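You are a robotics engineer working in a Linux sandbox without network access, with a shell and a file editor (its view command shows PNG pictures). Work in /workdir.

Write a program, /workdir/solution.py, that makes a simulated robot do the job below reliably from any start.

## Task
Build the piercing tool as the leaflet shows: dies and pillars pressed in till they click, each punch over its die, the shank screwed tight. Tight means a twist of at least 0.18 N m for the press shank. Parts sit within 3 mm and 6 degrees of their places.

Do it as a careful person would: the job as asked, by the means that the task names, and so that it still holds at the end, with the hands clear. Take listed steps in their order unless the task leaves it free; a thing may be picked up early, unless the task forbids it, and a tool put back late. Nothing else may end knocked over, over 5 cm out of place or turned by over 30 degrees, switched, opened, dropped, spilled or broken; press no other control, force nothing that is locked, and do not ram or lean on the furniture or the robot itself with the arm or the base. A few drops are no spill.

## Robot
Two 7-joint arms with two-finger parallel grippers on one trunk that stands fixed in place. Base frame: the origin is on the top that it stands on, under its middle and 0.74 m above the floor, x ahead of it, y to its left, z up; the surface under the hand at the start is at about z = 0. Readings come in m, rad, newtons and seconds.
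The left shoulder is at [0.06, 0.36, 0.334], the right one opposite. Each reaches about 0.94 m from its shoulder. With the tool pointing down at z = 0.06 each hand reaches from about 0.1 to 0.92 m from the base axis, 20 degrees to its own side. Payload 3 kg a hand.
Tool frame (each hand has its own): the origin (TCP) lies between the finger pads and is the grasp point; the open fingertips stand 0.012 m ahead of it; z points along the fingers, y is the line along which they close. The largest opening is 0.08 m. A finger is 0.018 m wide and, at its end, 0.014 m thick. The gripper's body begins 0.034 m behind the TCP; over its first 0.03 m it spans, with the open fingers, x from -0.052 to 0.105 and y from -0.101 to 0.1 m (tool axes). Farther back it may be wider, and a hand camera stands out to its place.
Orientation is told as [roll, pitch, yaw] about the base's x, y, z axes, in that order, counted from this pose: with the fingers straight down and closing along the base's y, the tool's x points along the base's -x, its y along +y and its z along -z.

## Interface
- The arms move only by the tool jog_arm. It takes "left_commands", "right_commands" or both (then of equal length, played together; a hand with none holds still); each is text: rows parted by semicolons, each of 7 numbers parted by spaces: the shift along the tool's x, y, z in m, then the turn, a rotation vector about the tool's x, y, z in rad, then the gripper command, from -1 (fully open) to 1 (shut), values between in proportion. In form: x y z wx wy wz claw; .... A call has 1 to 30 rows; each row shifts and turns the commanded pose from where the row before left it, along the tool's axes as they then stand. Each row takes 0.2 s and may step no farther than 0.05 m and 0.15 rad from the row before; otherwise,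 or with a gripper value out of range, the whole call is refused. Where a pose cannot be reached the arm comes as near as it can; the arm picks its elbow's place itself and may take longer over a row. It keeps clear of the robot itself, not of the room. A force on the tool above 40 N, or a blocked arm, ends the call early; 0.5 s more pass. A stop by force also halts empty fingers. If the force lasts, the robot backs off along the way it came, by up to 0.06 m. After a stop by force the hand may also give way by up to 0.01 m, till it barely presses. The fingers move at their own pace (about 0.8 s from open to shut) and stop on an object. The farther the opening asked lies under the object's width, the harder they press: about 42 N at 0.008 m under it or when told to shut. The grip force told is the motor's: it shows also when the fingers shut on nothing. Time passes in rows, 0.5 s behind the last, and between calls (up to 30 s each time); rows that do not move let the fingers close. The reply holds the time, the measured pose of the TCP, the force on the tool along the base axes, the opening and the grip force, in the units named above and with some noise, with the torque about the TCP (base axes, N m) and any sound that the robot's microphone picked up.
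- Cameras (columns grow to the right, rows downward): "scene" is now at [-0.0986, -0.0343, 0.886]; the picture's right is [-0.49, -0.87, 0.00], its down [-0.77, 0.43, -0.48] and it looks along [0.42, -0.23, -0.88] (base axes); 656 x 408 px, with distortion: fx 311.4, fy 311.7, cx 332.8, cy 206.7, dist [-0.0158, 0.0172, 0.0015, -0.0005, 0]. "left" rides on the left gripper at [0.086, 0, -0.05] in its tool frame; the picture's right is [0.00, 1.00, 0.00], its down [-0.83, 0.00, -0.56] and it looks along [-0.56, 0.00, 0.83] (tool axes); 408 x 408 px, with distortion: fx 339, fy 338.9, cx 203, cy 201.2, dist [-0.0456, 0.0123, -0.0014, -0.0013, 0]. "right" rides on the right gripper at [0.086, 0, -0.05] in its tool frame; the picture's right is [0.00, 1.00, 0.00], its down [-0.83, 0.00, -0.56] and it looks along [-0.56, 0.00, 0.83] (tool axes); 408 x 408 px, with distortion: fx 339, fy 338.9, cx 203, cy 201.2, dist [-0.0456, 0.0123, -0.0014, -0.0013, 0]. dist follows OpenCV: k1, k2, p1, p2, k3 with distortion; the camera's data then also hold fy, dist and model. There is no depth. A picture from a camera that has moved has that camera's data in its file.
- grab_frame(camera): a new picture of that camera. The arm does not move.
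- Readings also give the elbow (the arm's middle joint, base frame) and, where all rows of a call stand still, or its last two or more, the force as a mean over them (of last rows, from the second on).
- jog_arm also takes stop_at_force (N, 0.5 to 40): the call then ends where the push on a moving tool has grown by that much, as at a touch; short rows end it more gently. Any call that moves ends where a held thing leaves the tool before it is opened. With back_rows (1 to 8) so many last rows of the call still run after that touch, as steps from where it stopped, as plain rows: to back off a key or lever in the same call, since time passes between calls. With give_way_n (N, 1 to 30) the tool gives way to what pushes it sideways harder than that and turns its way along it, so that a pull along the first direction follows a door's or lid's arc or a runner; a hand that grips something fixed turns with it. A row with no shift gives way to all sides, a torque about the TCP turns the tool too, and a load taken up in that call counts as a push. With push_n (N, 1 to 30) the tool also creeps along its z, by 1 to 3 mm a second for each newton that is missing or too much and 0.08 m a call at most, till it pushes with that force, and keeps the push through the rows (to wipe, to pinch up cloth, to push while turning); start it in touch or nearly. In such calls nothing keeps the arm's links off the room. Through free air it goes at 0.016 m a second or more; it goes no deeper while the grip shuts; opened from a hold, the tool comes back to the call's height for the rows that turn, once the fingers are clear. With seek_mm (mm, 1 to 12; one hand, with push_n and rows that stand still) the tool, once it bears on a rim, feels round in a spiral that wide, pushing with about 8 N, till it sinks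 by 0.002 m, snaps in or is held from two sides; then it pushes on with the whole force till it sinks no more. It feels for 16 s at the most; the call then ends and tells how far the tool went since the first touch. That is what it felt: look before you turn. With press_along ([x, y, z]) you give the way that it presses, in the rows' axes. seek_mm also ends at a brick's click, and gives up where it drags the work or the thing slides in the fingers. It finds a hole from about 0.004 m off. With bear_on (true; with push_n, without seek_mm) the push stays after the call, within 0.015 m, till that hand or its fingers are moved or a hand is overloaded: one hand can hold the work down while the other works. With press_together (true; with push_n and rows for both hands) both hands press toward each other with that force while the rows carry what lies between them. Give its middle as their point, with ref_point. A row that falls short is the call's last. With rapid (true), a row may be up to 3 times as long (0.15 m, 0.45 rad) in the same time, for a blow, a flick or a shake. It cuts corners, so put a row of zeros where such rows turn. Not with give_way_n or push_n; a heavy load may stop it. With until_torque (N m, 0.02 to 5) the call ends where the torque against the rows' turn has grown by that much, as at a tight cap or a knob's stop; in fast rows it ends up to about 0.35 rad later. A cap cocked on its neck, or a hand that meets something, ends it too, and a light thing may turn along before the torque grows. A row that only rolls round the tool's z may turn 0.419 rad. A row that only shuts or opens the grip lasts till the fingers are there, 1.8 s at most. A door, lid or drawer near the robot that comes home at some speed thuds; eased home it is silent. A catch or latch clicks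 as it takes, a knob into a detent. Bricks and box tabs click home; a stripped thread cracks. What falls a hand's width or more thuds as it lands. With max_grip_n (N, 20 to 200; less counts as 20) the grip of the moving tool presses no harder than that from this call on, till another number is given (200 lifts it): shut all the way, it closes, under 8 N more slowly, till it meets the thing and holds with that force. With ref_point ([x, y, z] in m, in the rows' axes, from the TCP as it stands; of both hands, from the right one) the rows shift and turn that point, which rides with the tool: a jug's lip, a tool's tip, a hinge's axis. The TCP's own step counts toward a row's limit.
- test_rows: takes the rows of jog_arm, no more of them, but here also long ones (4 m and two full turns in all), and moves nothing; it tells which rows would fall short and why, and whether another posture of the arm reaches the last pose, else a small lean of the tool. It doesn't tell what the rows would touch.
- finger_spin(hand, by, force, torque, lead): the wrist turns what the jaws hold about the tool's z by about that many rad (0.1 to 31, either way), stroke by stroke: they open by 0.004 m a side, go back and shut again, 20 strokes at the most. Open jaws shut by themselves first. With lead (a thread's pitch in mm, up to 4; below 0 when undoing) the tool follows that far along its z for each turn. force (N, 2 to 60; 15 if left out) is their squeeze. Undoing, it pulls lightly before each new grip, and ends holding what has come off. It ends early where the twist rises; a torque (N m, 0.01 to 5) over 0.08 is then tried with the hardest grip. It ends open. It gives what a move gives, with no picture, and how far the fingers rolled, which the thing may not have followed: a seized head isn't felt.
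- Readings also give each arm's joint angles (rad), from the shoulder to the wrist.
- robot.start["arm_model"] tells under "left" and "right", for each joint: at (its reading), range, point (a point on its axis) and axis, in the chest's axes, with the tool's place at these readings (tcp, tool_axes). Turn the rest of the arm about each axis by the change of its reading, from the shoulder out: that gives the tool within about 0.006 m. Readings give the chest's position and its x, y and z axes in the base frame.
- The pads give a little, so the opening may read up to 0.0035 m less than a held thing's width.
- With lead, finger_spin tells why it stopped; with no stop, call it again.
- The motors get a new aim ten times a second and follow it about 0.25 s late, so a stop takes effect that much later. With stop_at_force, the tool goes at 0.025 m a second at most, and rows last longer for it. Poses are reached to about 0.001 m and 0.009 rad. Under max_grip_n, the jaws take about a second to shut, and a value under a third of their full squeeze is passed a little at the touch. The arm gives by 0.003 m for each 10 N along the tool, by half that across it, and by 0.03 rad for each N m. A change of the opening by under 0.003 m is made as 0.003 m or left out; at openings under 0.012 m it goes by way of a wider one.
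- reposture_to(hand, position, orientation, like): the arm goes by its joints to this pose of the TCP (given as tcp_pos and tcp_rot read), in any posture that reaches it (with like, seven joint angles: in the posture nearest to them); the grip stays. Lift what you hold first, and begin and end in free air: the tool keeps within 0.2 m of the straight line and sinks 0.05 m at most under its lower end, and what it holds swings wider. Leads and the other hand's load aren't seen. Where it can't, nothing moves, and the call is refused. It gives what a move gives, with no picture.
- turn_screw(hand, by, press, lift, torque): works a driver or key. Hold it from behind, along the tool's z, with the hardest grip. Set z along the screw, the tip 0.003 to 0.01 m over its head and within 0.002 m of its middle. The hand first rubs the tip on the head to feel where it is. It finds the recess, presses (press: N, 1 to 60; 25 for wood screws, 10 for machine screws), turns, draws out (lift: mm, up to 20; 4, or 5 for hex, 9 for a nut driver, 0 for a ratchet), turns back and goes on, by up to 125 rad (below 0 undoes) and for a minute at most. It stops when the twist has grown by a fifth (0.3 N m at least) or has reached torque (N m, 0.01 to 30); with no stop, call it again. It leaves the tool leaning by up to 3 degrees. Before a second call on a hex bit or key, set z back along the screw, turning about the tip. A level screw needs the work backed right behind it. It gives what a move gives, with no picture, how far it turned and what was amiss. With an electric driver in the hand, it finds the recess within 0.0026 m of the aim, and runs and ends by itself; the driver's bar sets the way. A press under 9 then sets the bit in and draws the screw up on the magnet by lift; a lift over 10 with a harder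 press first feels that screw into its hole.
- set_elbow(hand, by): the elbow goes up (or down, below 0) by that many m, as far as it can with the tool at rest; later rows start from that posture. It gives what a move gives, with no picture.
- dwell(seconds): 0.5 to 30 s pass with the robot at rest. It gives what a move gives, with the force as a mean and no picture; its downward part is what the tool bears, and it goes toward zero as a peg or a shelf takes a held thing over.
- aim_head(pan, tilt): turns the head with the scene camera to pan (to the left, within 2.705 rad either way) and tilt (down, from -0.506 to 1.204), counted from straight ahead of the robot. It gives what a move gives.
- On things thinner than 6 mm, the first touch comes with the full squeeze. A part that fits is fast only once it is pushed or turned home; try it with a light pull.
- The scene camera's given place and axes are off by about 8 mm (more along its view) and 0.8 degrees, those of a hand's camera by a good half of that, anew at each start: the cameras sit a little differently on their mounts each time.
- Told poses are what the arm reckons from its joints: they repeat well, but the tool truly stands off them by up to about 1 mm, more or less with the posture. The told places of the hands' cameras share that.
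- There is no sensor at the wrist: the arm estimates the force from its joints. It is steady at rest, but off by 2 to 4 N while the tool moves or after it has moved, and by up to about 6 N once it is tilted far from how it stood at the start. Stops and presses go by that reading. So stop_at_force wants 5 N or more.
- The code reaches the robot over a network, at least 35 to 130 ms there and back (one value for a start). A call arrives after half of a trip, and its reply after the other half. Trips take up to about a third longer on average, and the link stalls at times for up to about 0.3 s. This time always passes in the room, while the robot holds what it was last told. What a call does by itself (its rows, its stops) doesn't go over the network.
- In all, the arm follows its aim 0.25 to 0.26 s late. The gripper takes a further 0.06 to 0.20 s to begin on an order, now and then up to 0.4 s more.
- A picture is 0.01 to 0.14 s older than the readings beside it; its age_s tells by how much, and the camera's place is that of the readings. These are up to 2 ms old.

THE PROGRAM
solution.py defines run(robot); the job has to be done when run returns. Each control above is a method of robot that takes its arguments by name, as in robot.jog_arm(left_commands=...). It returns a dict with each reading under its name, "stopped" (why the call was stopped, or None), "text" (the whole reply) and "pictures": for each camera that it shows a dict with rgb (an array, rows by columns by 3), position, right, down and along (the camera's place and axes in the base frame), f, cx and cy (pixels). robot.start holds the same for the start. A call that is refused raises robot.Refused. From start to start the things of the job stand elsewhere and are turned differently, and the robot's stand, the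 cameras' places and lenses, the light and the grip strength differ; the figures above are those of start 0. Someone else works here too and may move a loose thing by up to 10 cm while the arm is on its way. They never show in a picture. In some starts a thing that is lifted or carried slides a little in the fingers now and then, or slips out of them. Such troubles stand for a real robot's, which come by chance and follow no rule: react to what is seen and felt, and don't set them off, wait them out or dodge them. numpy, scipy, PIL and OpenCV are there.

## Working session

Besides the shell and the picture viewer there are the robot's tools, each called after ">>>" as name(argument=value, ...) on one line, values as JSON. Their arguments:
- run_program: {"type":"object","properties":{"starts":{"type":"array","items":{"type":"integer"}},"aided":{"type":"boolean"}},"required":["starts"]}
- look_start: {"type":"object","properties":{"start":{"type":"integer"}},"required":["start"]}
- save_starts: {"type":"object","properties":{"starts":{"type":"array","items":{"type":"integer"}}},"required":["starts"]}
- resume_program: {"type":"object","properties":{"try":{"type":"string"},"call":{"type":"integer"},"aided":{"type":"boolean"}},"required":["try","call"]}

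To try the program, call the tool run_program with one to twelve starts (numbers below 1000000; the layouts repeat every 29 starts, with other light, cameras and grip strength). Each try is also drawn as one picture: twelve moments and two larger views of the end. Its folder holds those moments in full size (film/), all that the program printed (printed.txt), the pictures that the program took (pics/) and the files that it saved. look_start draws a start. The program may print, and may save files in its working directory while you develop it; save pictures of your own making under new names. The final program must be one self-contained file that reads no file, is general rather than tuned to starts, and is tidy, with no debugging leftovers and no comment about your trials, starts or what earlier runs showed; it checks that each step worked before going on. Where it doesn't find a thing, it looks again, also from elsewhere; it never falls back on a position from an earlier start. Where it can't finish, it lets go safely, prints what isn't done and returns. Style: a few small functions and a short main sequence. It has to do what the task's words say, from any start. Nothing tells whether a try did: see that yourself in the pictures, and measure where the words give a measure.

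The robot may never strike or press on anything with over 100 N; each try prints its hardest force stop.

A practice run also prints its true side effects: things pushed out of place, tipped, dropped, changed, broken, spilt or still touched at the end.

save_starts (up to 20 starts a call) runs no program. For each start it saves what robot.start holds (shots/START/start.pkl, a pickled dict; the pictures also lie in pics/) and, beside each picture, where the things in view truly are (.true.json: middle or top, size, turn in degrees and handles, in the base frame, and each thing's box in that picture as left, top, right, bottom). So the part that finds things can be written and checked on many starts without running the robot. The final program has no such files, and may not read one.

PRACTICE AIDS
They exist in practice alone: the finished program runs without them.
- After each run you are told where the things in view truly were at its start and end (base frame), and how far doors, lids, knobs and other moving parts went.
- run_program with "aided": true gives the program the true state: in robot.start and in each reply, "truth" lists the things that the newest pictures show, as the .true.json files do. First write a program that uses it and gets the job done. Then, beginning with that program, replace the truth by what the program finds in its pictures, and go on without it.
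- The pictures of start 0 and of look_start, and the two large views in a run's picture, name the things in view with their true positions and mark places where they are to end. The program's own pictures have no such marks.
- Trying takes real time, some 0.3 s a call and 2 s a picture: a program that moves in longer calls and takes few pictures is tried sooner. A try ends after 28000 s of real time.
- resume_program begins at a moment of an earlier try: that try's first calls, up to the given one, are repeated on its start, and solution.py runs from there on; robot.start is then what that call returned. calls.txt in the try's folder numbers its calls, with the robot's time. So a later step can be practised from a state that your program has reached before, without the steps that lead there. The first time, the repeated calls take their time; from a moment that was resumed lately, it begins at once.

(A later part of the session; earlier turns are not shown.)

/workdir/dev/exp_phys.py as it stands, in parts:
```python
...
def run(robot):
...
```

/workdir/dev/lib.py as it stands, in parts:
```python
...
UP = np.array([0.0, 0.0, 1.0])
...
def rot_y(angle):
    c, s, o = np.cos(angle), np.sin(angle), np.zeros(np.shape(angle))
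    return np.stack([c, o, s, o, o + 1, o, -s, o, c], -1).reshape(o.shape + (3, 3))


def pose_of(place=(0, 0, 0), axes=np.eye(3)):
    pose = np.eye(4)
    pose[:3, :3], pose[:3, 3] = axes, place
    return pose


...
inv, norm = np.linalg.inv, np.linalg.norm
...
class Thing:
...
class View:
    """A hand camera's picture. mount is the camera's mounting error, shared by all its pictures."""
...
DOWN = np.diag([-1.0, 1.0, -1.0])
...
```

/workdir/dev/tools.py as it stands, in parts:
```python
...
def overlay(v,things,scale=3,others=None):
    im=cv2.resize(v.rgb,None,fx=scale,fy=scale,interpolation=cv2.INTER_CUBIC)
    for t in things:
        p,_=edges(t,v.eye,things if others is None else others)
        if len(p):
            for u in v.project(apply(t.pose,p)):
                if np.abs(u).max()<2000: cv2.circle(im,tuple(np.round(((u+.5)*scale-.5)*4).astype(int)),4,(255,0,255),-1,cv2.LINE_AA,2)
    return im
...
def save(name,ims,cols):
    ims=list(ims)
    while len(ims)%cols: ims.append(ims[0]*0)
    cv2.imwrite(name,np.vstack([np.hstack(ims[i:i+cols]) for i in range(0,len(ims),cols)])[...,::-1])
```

```bash
cd /workdir; cat > dev/pr.sh <<'E'
#!/bin/sh
sed -E "s/'stops so far': '[^']*',? ?//; s/, 'stopped in row.*//; s/; the commanded pose now.*//; s/the force on the tool changed by as much as was asked/force/; s/ +/ /g; s/\{\}//" "$@"
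E
chmod +x dev/pr.sh; dev/pr.sh runs/008_start9/printed.txt | head -120 | cut -c1-260
```

```text
== large die left cost 4.08 -0.3
cal left shoe [ -4.82 5.76 4.7 -3.91 2.82 -3.46 -0.12 0.03 -10.22] [[0.12, 0.16], [0.17, -0.17], [0.03, -0.03], [-0.22, 0.16], [-0.21, -0.65], [-0.08, 0.18]]
 fit [-0.65 -0.33 -3. ]
 fit [ 0.62 -2.35 0.42]
 settle [[0.5, -0.2, 0.5], [-0.7, 0.7, -0.3], [0.6, -0.7, 0.2]] [-0.2 -0. 0.1] [-0.0004 0.0019 -0.0003]
 down t72 [ 237.2 -325.6 22.8] F [-0.9 -2. 0.9] T [0.18, -0.2, -0.22] w 39.9 0.1 
 shut t72 [ 237.3 -325.7 22.9] F [-0.7 -2.2 0.9] T [0.17, -0.2, -0.2] w 22.8 41.2 
 lift t76 [ 235.9 -325.2 144.4] F [-0.9 -1.9 -3.2] T [0.14, 0.0, -0.2] w 22.8 41.1 
 carried t78 [ 332.6 -220.4 144.6] F [ 0.5 -2.1 -1.8] T [-0.01, 0.08, -0.1] w 22.8 41.3 
 shoe [ 0.16 -0.37 0.63]
 settle [[-0.4, -0.6, 0.7], [0.3, 0.5, -0.6], [0.5, 0.2, 0.5]] [-0.4 -0.6 -0.1] [-0. 0. -0.0045]
 shoe [-0.31 -0.28 8.62]
 settle [[0.3, 0.5, -0.0], [0.1, 0.4, 0.2], [-0.4, -0.5, -0.0]] [ 0.4 0.2 -0.3] [ 0.007 0.0002 -0.0061]
 foot 22.7 t88 [ 332.3 -220.3 45.4] F [ 0.4 -0.9 0.1] T [0.0, 0.06, -0.1] w 22.8 40.9 
 foot 19.1 t90 [ 332.4 -220.9 41.8] F [-0.1 -1.5 -0.3] T [0.12, 0.01, -0.04] w 22.8 41.6 {'stopped': "stopped in row 4 (left hand): force
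 push10 foot 17.7 t92 [ 332.4 -222.4 40.4] F [-0.5 -1.2 9.3] T [0.19, 0.01, -0.03] w 22.8 40.8 
 seek foot 12.7 t108 [ 333. -221.1 35.4] F [ 7.1 -1. 7.5] T [0.02, 0.06, -0.18] w 22.6 40.8 {'the left tool went since the first touch': [0.0006, 0.0012, -0.0052]}
 open t110 [ 333. -221. 35.3] F [-0.3 -0.6 -0.8] T [-0.01, 0.13, -0.09] w 35.5 0.0 
 touch t114 [ 328.2 -220.6 51.2] F [-0.7 1.2 -1.9] T [-0.17, 0.03, -0.09] w 0.0 32.2 {'stopped': "stopped in row 4 (left hand): force
 push10 t115 [ 329.6 -221.9 50.1] F [ 0.6 -1.2 0.9] T [0.08, 0.21, -0.08] w 0.0 0.6 {'stopped': 'stopped in row 3 (left hand): the force on the tool passed its limit at 40 N (the readings are from after the stop); the commanded pose is now the measured one'
 push15 t118 [ 330.7 -223.9 48.8] F [ 0.2 -1.6 14.7] T [0.09, 0.08, -0.19] w 0.0 0.1 
 push22 t120 [ 330.8 -223.9 48.7] F [-1.3 2.5 21.2] T [0.16, 0.03, -0.13] w 0.0 0.0 
 push30 t123 [ 330.9 -224. 48.7] F [-3.1 5.8 29.3] T [0.26, -0.02, -0.11] w 0.0 0.0 
 truth [([0.341, -0.229, 0.01], [0.0, 0.02], 0, -59.0), ([0.333, -0.217, 0.024], [0.009, 0.04], 31, -6.0)]
== small die left cost 3.74 -0.3
 fit [ -0.35 -0.3 -21.18]
 fit [0.04 1.26 8.81]
 settle [[1.2, -0.6, -0.1], [-1.2, 0.1, -0.8], [0.1, 0.1, 0.4]] [0.4 0. 0.6] [0.0057 0.0035 0.0006]
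 down t143 [ 454. -167.2 23.3] F [ 0.6 0.2 -0.2] T [-0.01, 0.03, 0.02] w 34.3 0.1 
 shut t145 [ 453.9 -167.1 23. ] F [ 0.5 0.2 -0.2] T [-0.03, 0.02, 0.01] w 16.7 41.0 
 lift t148 [ 453.3 -167.5 145.6] F [ 1.3 0.5 -1.7] T [-0.01, 0.1, -0.05] w 16.7 40.9 
 carried t152 [ 348.8 -247.8 145. ] F [ 1.1 -2. -2. ] T [0.18, 0.13, -0.09] w 16.7 40.5 
 shoe [ -4.35 2.37 -21.07]
 settle [[0.3, 0.2, -0.3], [-0.2, 0.3, -0.2], [0.1, 0.5, 0.2]] [-0.8 -1.1 0.1] [-0. 0.0019 0.0023]
 shoe [-0.01 0.29 1.67]
 settle [[0.3, 0.1, -0.4], [-0.1, 0.1, 1.1], [0.0, 0.0, -0.8]] [-0.2 0. 0.1] [-0. 0.0019 0.0007]
 foot 23.1 t162 [ 348.3 -242.7 45.8] F [ 0.5 0.3 -1. ] T [-0.09, 0.14, -0.15] w 16.7 40.8 
 foot 12.2 t164 [ 349.1 -243.7 34.9] F [ 1. -4.2 1.2] T [-0.08, 0.24, -0.09] w 16.7 41.3 
 open t165 [ 349.2 -242.6 34.3] F [ 1.2 -1. -0.2] T [0.01, 0.19, -0.02] w 29.6 0.0 
 touch t169 [ 348.4 -242.5 43.8] F [ 0.8 -0.1 0.6] T [-0.03, 0.08, -0.01] w 0.0 31.1 {'stopped': "stopped in row 7 (left hand): force
 push10 t172 [ 348.5 -242.8 43.5] F [-1.4 4.1 10. ] T [0.07, 0.16, -0.02] w 0.0 31.4 
 push15 t175 [ 348.6 -242.9 42.4] F [-3.1 6.9 16.8] T [0.12, 0.15, 0.0] w 0.0 31.6 {'heard': 'snap', }
 push22 t177 [ 348.6 -242.9 42.4] F [-4.5 9.3 22.9] T [0.18, 0.17, 0.01] w 0.0 32.2 
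 push30 t180 [ 348.6 -242.9 42.3] F [-6.4 12.6 30.9] T [0.26, 0.21, 0.01] w 0.0 31.6 
 truth [([0.341, -0.229, 0.01], [0.0, 0.02], 0, -59.0), ([0.35, -0.243, 0.019], [0.009, 0.028], 0, -179.0)]
== pillar left cost 1.04 0
 fit [-0.86 -0.16 1.07]
 fit [-0.7 -0.36 14.68]
 settle [[-0.5, 0.5, -0.3], [0.6, -0.3, -0.2], [0.6, -0.2, -0.2]] [-0.2 0.7 0.8] [-0.002 0.003 0.0034]
 down t204 [185.4 38.6 85.8] F [ 0. -1.9 0.5] T [0.21, 0.0, -0.05] w 32.1 0.1 
 shut t205 [185.4 38.5 85.8] F [-0.1 -2. 0.6] T [0.2, 0.03, -0.04] w 16.0 40.9 
 lift t208 [184.9 38.2 205.6] F [-0.5 -2. -3.4] T [0.11, 0.04, -0.09] w 15.8 41.1 
 carried t213 [ 313.5 -184. 204.9] F [-0.4 -0.3 -0.4] T [0.02, -0.02, 0.07] w 15.8 40.9 
 shoe [ 0.31 0.48 -3.88]
 settle [[-0.9, 0.3, 0.1], [0.9, -0.1, 0.5], [-0.7, 0.2, -0.7]] [0.7 0. 0.5] [ 0.0019 0.007 -0.0049]
 shoe [3.000e-01 1.000e-02 1.115e+01]
 settle [[-0.2, 0.2, -0.6], [0.4, -0.7, 0.2], [-0.6, -0.0, 0.8]] [ 0.8 0.2 -0.2] [ 0.0041 -0.0049 0.001 ]
 foot 22.8 t224 [ 314.8 -184.6 102.8] F [-0.7 -0.9 -2.2] T [0.16, 0.01, -0.05] w 15.8 41.0 
 foot 5.9 t226 [ 314.2 -184.6 85.9] F [ 0.5 -1.5 0. ] T [0.17, 0.13, 0.02] w 15.8 40.8 {'stopped': "stopped in row 8 (left hand): force
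 push10 foot 5.8 t228 [ 314.6 -184.8 85.8] F [0.5 0.2 8.7] T [0.35, 0.06, -0.05] w 15.8 40.8 
 push15 foot 5.8 t230 [ 314.5 -185.3 85.8] F [-0.4 1.6 14.9] T [0.44, 0.14, -0.03] w 15.8 41.4 
 push22 foot 5.7 t233 [ 314.8 -186. 85.7] F [-0.3 0.8 18.6] T [0.39, 0.16, -0.05] w 15.8 40.9 
 push30 foot 4.7 t236 [ 314.6 -186. 84.7] F [-3.2 6.6 29.1] T [0.31, 0.23, 0.03] w 15.8 41.1 {'heard': 'snap', }
 open t237 [ 314.4 -185.5 84.7] F [ 0.2 -0.9 0. ] T [0.18, 0.07, -0.08] w 27.9 0.1 
 truth [([0.341, -0.228, 0.01], [0.0, 0.02], 0, -59.0), ([0.315, -0.184, 0.051], [0.004, 0.098], 0, 61.0), ([0.219, -0.004, 0.052], [0.005, 0.099], 0, -52.0)]
== pillar left cost 0.41 0
 fit [ 0.32 -0.01 0.15]
 fit [1.25 0. 0.07]
 settle [[-0.3, 0.2, 0.4], [-0.1, 0.4, 0.1], [0.7, -0.3, -0.2]] [-0.8 -0.3 0.1] [-0.0053 0.0035 -0.0004]
 down t257 [219.2 -5.5 85.1] F [ 0.1 -1.5 -1.4] T [0.12, 0.13, 0.03] w 32.5 0.0 
 shut t258 [219.2 -5.5 85.1] F [ 0.3 -1.4 -1.2] T [0.13, 0.09, 0.04] w 16.0 40.5 
 lift t261 [220. -5.8 205.4] F [ 0.3 -0.9 -2.4] T [0.08, 0.07, -0.06] w 16.0 40.4 
 carried t267 [ 368.5 -274. 204.9] F [ 0.1 -0.2 -2.2] T [0.01, 0.07, -0.05] w 16.0 40.7 
 shoe [ -0.48 0.77 -20.8 ]
 settle [[0.0, -0.6, -0.1], [-0.3, -0.2, -0.3], [-0.2, 1.1, -0.1]] [ 0.1 -0.3 0.6] [-0. 0.005 0.0058]
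 shoe [-0.15 -0.43 -3.84]
 settle [[-0.1, 0.1, -0.0]] [-0.1 0.1 -0. ] [-0.004 0. -0.0054]
 foot 23.0 t275 [ 366.8 -273.5 103. ] F [ 0.8 -0.7 -1.6] T [0.09, 0.09, -0.07] w 16.0 41.1 
 foot 19.3 t276 [ 366.9 -274.8 99.3] F [ 0.3 -0.4 -1.4] T [0.02, 0.13, 0.04] w 16.0 41.0 {'stopped': "stopped in row 5 (left hand): force
 push10 foot 19.3 t278 [ 367.2 -274.7 99.3] F [-2.1 0. 9.4] T [0.31, 0.25, 0.13] w 16.0 41.1 
 seek foot 16.5 t295 [ 368.4 -274.2 96.5] F [-3.1 -3. 4.5] T [0.36, -0.02, 0.01] w 16.0 41.2 {'the left tool went since the first touch': [0.0013, 0.0004, -0.0028], }
 push15 foot 15.8 t297 [ 368.7 -275.9 95.8] F [-4.1 -1.2 14.3] T [0.51, 0.03, 0.07] w 16.0 41.5 
 push22 foot 15.5 t300 [ 368.8 -277. 95.5] F [-4. -3.1 19.9] T [0.59, 0.04, 0.07] w 16.0 40.9 
 push30 foot 14.2 t302 [ 368.8 -280.2 94.2] F [-4.2 -7.5 28.2] T [0.55, 0.21, 0.13] w 16.0 40.7 
 open t304 [ 369. -279.9 93.8] F [-0.2 -2.6 -1.3] T [0.39, 0.0, 0.01] w 28.1 0.1 
 truth [([0.341, -0.228, 0.01], [0.0, 0.02], 0, -59.0), ([0.315, -0.184, 0.051], [0.004, 0.098], 0, 61.0), ([0.443, -0.304, 0.008], [-0.003, 0.019], 90, 161.0)]
== collar right cost 2.28 0.3
cal right punch plate [ 1.6280e+01 4.6000e+00 -1.2400e+00 -1.3800e+00 -1.2004e+02 1.7539e+02
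 1.6300e+00 1.7000e-01 -2.1089e+02] [[0.21, -0.03], [0.05, 0.07], [0.02, -0.04], [-0.2, -0.07], [-0.16, 0.12], [0.11, 0.02]]
 fit [ 1.25 4.03 -2.91]
 fit [ 1.2800e+00 9.0000e-02 -1.0449e+02]
 settle [[-0.0, -0.1, -0.2]] [-0. -0.1 -0.2] [-0.0012 -0.0027 -0.0001]
 down t365 [ 674. -364.8 17. ] F [ 3.6 -1.1 0.1] T [0.06, 0.25, 0.01] w 42.0 0.2 
 shut t366 [ 674.5 -365.1 17.1] F [ 3.9 -1.5 0.9] T [0.07, 0.22, 0.02] w 24.7 40.9 
 lift t370 [ 674.2 -365.6 139.4] F [ 1.8 -1.1 -2.9] T [0.03, 0.18, -0.06] w 24.7 40.8 
 carried t374 [ 314.6 -183.9 139.8] F [ 0.2 -0.2 1.6] T [0.01, -0.15, -0.01] w 24.7 41.3 
 shoe [ 2.06 -1.3 -53.22]
 settle [[-0.3, 0.3, 1.0], [0.7, -0.3, -1.0], [0.6, -0.4, -0.2]] [-0.9 0.4 0.6] [ 0.004 -0.0036 -0.0001]
 shoe [ 1.12 -0.52 16.29]
 settle [[0.3, -0.6, 0.0], [-0.4, -0.0, 0.0], [0.1, 0.8, -0.2]] [ 0.2 -0.6 -0.3] [ 0.0075 -0.0039 0.0067]
 foot 98.7 t384 [ 316.9 -186.8 115.9] F [ 1.6 -2.3 0.5] T [0.12, 0.09, -0.09] w 24.7 41.2 
 foot 96.9 t385 [ 317. -187.1 114.1] F [ 1. -1.9 -1.8] T [0.07, 0.07, -0.04] w 24.7 41.5 {'stopped': "stopped in row 3 (right hand): force
 push10 foot 96.5 t386 [ 317.5 -186.6 113.7] F [-0.3 -0.9 9.2] T [0.15, 0.18, 0.0] w 24.7 41.2 
 seek foot 47.7 t394 [ 312.2 -184.5 64.9] F [ 0.9 -0.6 -0.3] T [-0.07, 0.08, -0.1] w 24.7 40.9 {'stopped': 'stopped in row 2 (right hand): it sank and bears again, or is held from two sides; the commanded pose is now the measured one', 'the right tool went sin
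 open t395 [ 312.2 -184.5 64.9] F [ 1.2 -1.1 -0.9] T [-0.07, 0.05, -0.1] w 37.6 0.0 
 truth [([0.341, -0.228, 0.01], [0.0, 0.02], 0, -59.0), ([0.314, -0.184, 0.026], [0.02, 0.032], 0, -155.0), ([0.4, -0.498, 0.006], [0.0, 0.012], 0, 19.0)]
== collar right cost 2.32 0.3
 fit [-0.78 -3.35 -2.51]
 fit [-0.06 0.05 -0. ]
 settle [[0.9, -0.7, 0.5], [-0.5, 0.3, -0.4], [-0.2, 0.4, -0.1]] [ 0.5 -0.2 0.7] [-0.0069 -0.0034 -0.0013]
 down t414 [ 400.8 -501.6 17.9] F [ 0.7 1.7 -0.7] T [-0.27, -0.09, 0.0] w 42.0 0.0 
 shut t416 [ 400.8 -501.6 17.9] F [ 0.7 1.7 -0.7] T [-0.28, -0.09, 0.01] w 0.0 32.0 
 lift t419 [ 401.4 -501.1 140.4] F [-0.5 -0.6 -0.5] T [-0.1, -0.14, 0.03] w 0.0 32.0 
 carried t421 [ 365.1 -278.2 139.7] F [ 1.3 0. -1.5] T [-0.24, 0.03, -0.07] w 0.0 31.6 
 shoe [ 4.7 -0.11 50.9 ]
 settle [[0.3, 0.2, -0.2], [-0.8, -0.5, -0.4], [0.1, 0.5, 0.7]] [ 0.5 -0.2 0.1] [ 0.0028 0.0008 -0.0038]
 shoe [-1.09 0.54 34.28]
 settle [[-0.8, -0.3, 0.0], [0.7, -0.2, -0.2], [-0.2, 0.5, -0.3]] [-0.1 0.4 -0.3] [ 0.0018 0.0006 -0.0038]
 foot 98.7 t431 [ 370.8 -278.6 115.9] F [ 2.7 -1.8 -1.1] T [0.06, 0.12, -0.04] w 0.0 32.2 
 foot 53.9 t435 [ 371.1 -279.6 71.1] F [ 2.3 -0.2 1. ] T [-0.14, 0.09, 0.02] w 0.0 31.6 
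```

```bash
cd /workdir
cat > tmp/t.py <<'E'
import sys; sys.path[:0]=['dev']
from tools import *
L=pickle.load(open('runs/008_start9/log.pkl','rb'))
def V(d):
    v=View(d['pic'],d['mount']);v.told[:3,3]=d['tool'][:3,3]+v.told[:3,:3]@np.array([0,-.0423,-.0908]);return v
print([(i,d['tag']) for i,d in enumerate(L)])
ims=[]
for i,k,h,p in((7,None,0,0),(8,'large die',.0227,-.3),(10,'large die',.0227,-.3),(16,'small die',.0227,-.3),(19,None,0,0),(22,'pillar',.08,0),(25,None,0,0),(28,'pillar',.08,0)):
    d=L[i];T=[Thing(*t) for t in d['things']]
    if k: T.append(Thing(k,d['tool']@inv(pose_of(UP*h,rot_y(p)@DOWN))))
    ims.append(cv2.resize(overlay(V(d),T,2),(480,480),interpolation=cv2.INTER_AREA))
save('tmp/a.png',ims,4)
E
python3 tmp/t.py | cut -c1-700
```

```text
[(0, 'cal'), (1, 'cal'), (2, 'cal'), (3, 'cal'), (4, 'cal'), (5, 'cal'), (6, 'large die hover'), (7, 'large die near'), (8, 'large die held'), (9, 'large die over'), (10, 'large die close'), (11, 'large die after'), (12, 'small die hover'), (13, 'small die near'), (14, 'small die held'), (15, 'small die over'), (16, 'small die close'), (17, 'small die after'), (18, 'pillar hover'), (19, 'pillar near'), (20, 'pillar held'), (21, 'pillar over'), (22, 'pillar close'), (23, 'pillar after'), (24, 'pillar hover'), (25, 'pillar near'), (26, 'pillar held'), (27, 'pillar over'), (28, 'pillar close'), (29, 'pillar after'), (30, 'cal'), (31, 'cal'), (32, 'cal'), (33, 'cal'), (34, 'cal'), (35, 'cal'), (
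```

View /workdir/tmp/a.png

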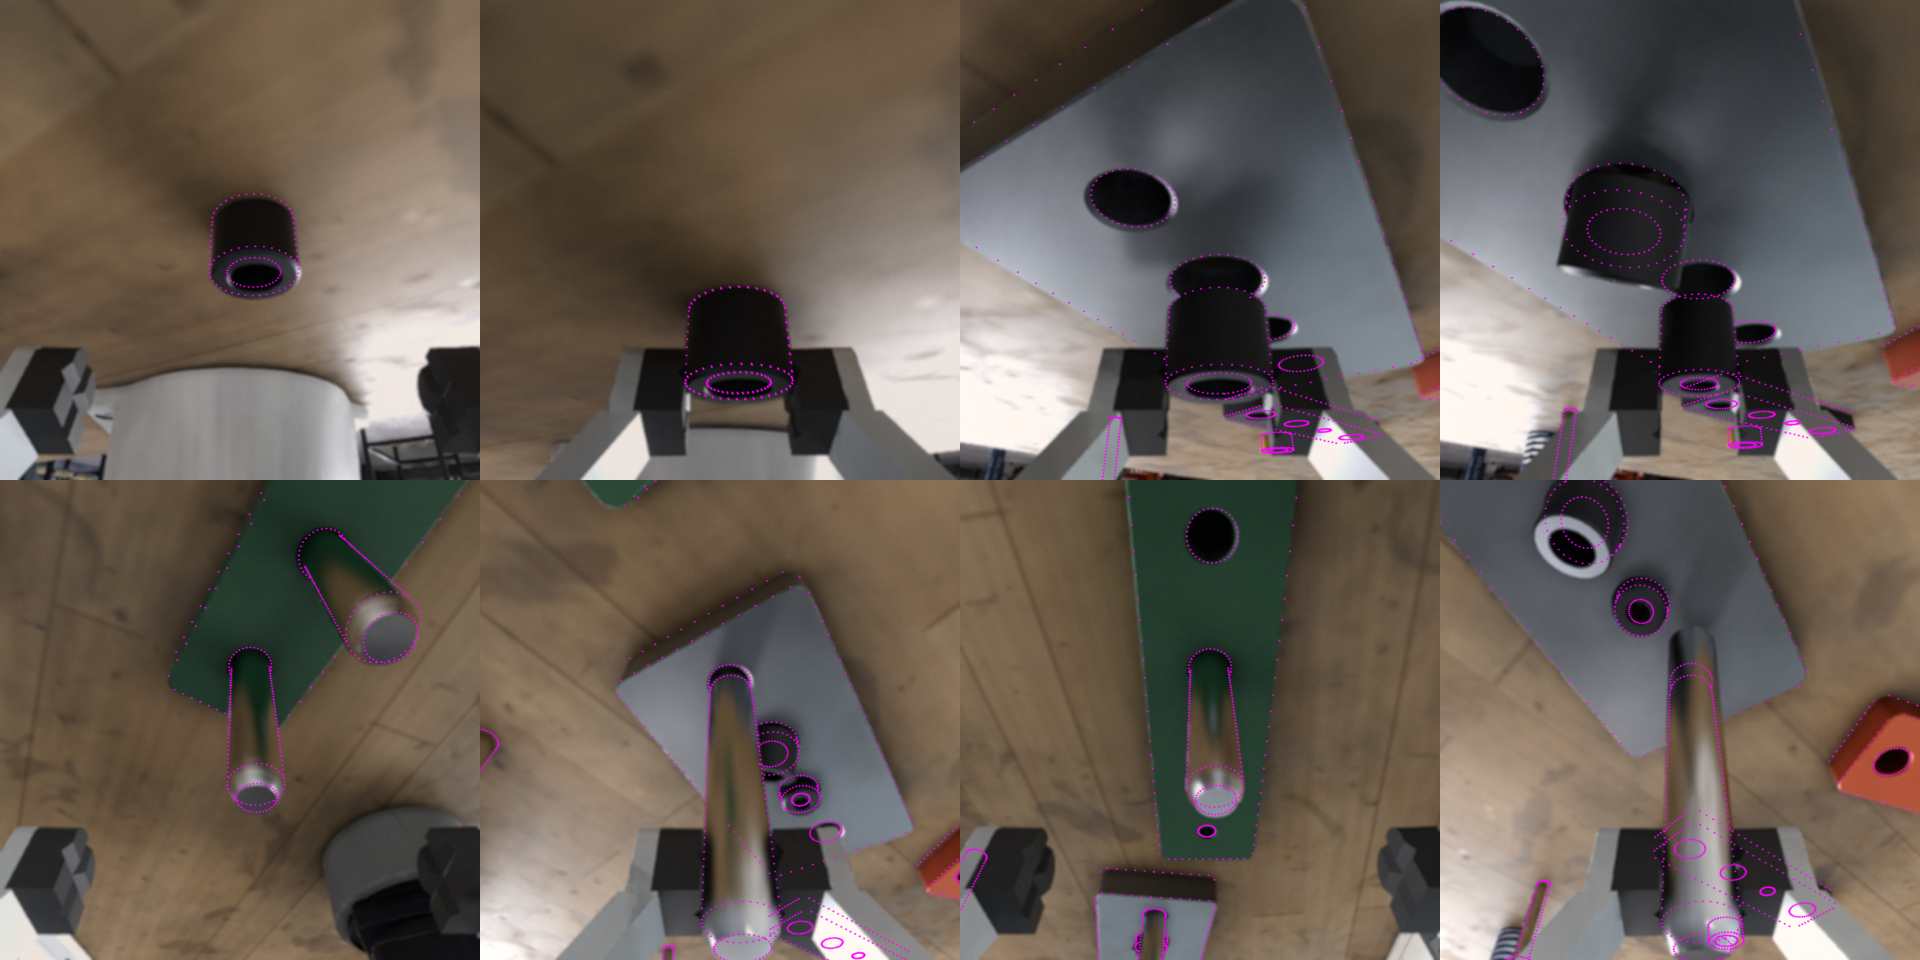

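```bash
cd /workdir; cat > tmp/t.py <<'E'
import sys; sys.path[:0]=['dev']
from tools import *
L=pickle.load(open('runs/008_start9/log.pkl','rb'))
rows=[[],[],[]]
for i,d in enumerate(L):
    if d['tag'].endswith('held'):
        print(i,d['tag'])
        for r,j in zip(rows,(0,1,2)):
            im=L[i+j]['pic']['rgb'][100:,100:290].copy()
            r.append((255*(cv2.resize(im,None,fx=1.2,fy=1.2)/255)**.7).astype(np.uint8))
save('tmp/a.png',sum(rows,[]),len(rows[0]))
E
python3 tmp/t.py | tr '\n' ';'; dev/pr.sh runs/008_start9/printed.txt | sed -n '124,150p' | cut -c1-200
```

```text
8 large die held;14 small die held;20 pillar held;26 pillar held;38 collar held;44 collar held;50 stripper held;56 spring held; fit [ -0.2 -8.07 -198.79]
 fit [ 0.41 1.77 -23.68]
 settle [[0.0, 0.1, 0.1]] [0. 0.1 0.1] [ 0. 0. -0.003]
 down t452 [ 406.3 -430.2 16.8] F [ 2.5 -2. -0.5] T [0.11, 0.13, 0.03] w 55.9 0.0 
 shut t454 [ 406.5 -430.3 16.7] F [ 2.1 -2.3 -1. ] T [0.09, 0.02, -0.01] w 39.9 41.3 
 lift t457 [ 406.3 -430.2 139.4] F [ 2.6 -1.6 -5.1] T [-0.02, 0.24, -0.01] w 39.9 41.1 
 carried t468 [ 343.3 -235.2 139.5] F [ 2.6 -2.1 -4.3] T [0.07, 0.18, 0.07] w 39.9 41.2 
 shoe [ -0.51 -0.51 -12.35]
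 settle [[-0.1, -0.6, 0.1], [-0.8, 0.3, -0.1], [0.7, -0.4, 0.2]] [-0.3 0.5 0.3] [-0.0061 0.0041 -0.0044]
 shoe [ 0.02 -0.36 8.81]
 settle [[0.5, 0.0, -0.3], [0.4, 0.0, -0.3], [-0.8, 0.0, 0.0]] [ 0.7 0.2 -0.3] [0.0044 0.0005 0.0011]
 foot 98.7 t478 [ 342.6 -235. 115.4] F [ 2.6 -0.6 -6.2] T [-0.13, 0.18, -0.04] w 39.9 41.0 
 foot 83.7 t480 [ 342.1 -235.2 100.4] F [ 2.5 0.3 -5.1] T [-0.17, 0.14, 0.08] w 39.8 40.2 {'stopped': "stopped in row 7 (right hand): force
 open t481 [ 342.1 -235. 100.5] F [ 2.4 -0.3 -1.3] T [-0.08, 0.15, 0.03] w 51.9 0.0 
 truth [([0.341, -0.228, 0.01], [0.0, 0.02], 0, -59.0), ([0.338, -0.222, 0.065], [0.02, 0.109], 37, -58.0)]
== spring right cost 2.33 -0.3
 fit [-0.76 -2.29 -0.2 ]
 fit [-0.8 0.95 1.11]
 settle [[0.1, 0.1, 0.5], [-0.0, -0.6, -0.8], [-0.7, 0.5, 0.4]] [ 0.1 -0.5 0.2] [-0.0019 -0.0007 -0.0013]
 down t500 [ 572.1 -493. 26.9] F [ 2.9 0.3 -0.5] T [-0.13, 0.24, 0.04] w 41.8 0.0 
 shut t502 [ 572.1 -493. 27. ] F [ 2.9 0.3 -0.2] T [-0.14, 0.22, 0.04] w 25.0 41.2 
 lift t505 [ 572.2 -492.8 148.5] F [ 1. -1.4 -2. ] T [-0.08, 0.07, -0.11] w 25.0 40.8 
 carried t511 [ 313.8 -191.1 148.4] F [2.4 0.6 0.3] T [-0.07, 0.01, -0.01] w 25.0 40.9 
 shoe [ -0.28 0.13 -42.93]
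 settle [[-0.0, 0.9, 3.8], [0.3, 1.3, 3.0], [0.6, 1.3, 2.3]] [ 1.6 -2.7 -2.5] [-0.0171 -0.0029 0.0011]
 shoe [ -1.58 -0.32 -18. ]
 settle [[-0.9, -0.8, -1.3], [-1.4, -0.4, -0.6], [-0.9, -0.1, -0.6]] [-0.3 -0.1 -0.3] [0.0049 0.005 0.003 ]
```

View /workdir/tmp/a.png

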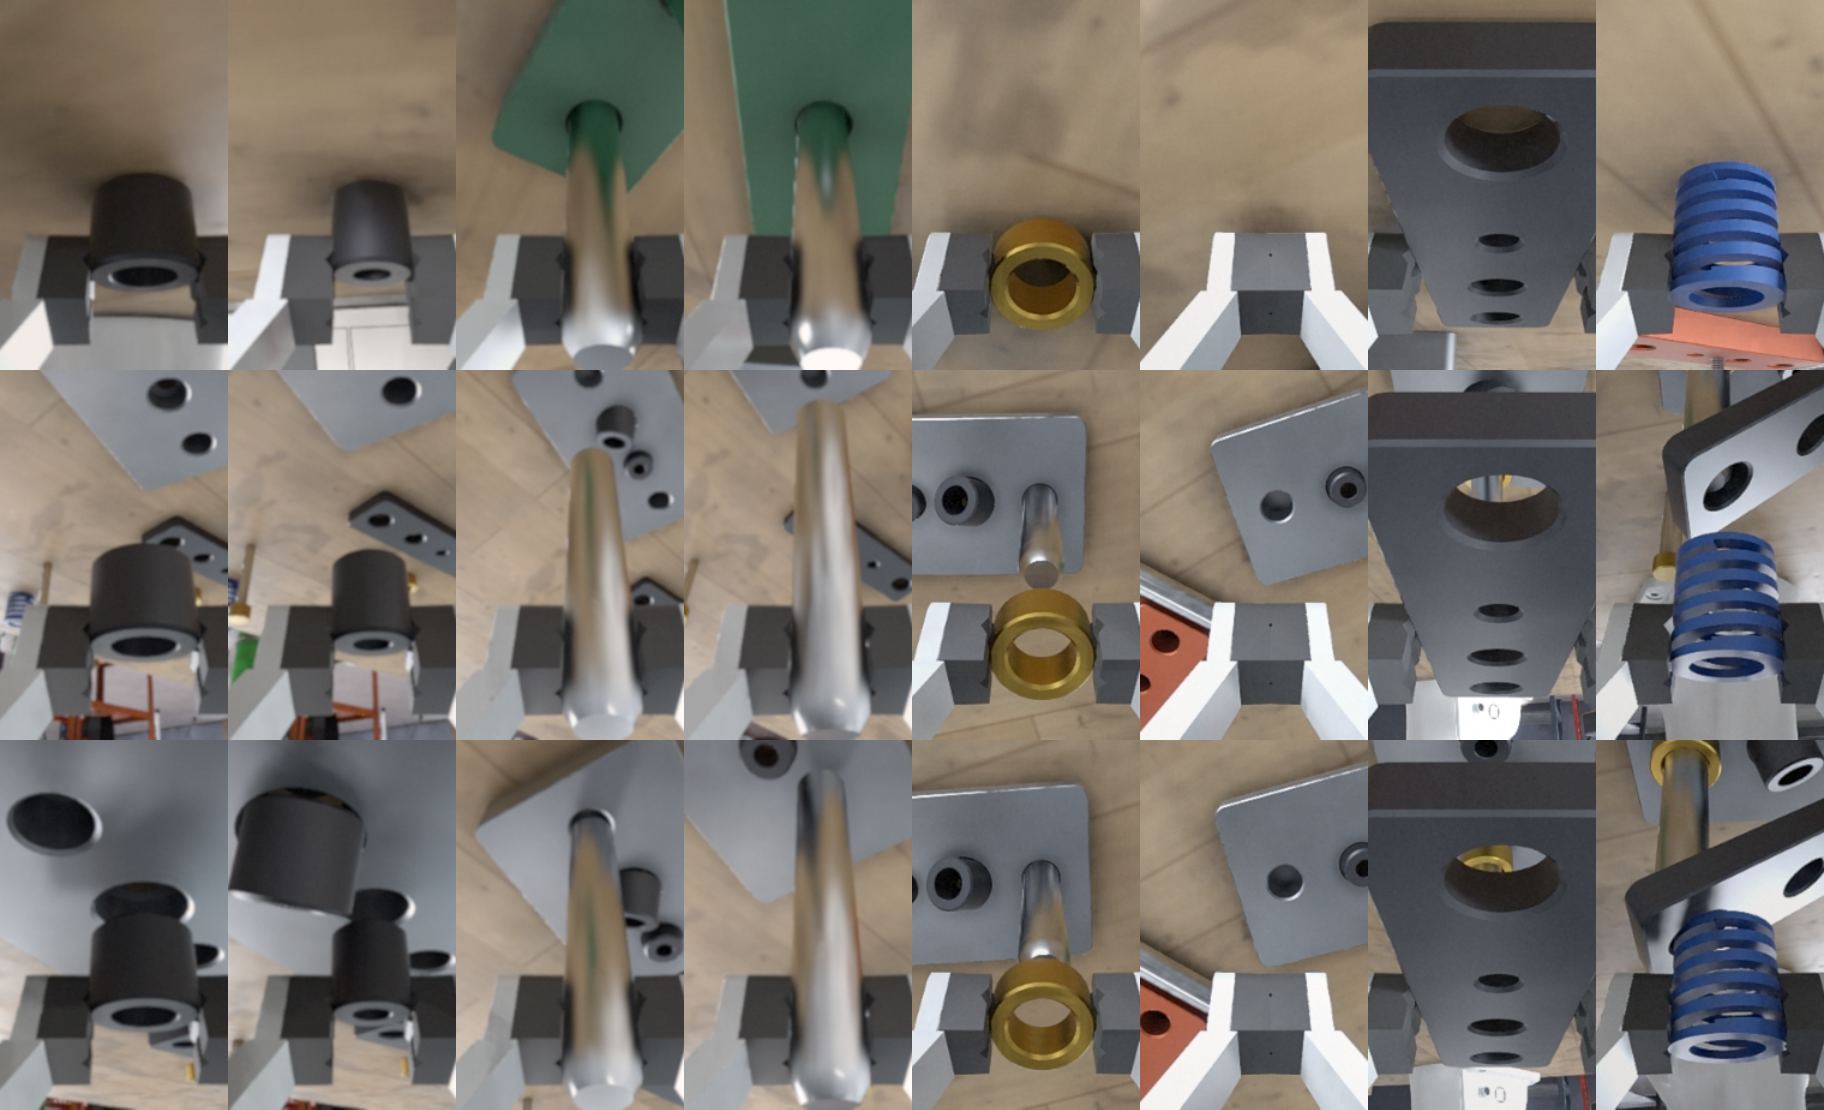

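```bash
cd /workdir; ls; ls src dev runs; wc -l src/*.py dev/*.py
```

```text
dev
pics
runs
shots
solution.py
src
start0
tmp
dev:
base0.py
build.sh
cal0.py
exp_phys.py
exp_survey.py
fake.py
kin0.py
lib.py
mont.py
pr.sh
tools.py

runs:
004_start0
006_start0
007_start0
007_start13
007_start16
007_start2
007_start47
007_start7
008_start9

src:
10_shapes.py
20_vision.py
30_arm.py
40_rig.py
  171 src/10_shapes.py
   96 src/20_vision.py
  139 src/30_arm.py
   92 src/40_rig.py
   28 dev/base0.py
   69 dev/cal0.py
  126 dev/exp_phys.py
   25 dev/exp_survey.py
    9 dev/fake.py
   28 dev/kin0.py
  498 dev/lib.py
   10 dev/mont.py
   19 dev/tools.py
 1310 total
```

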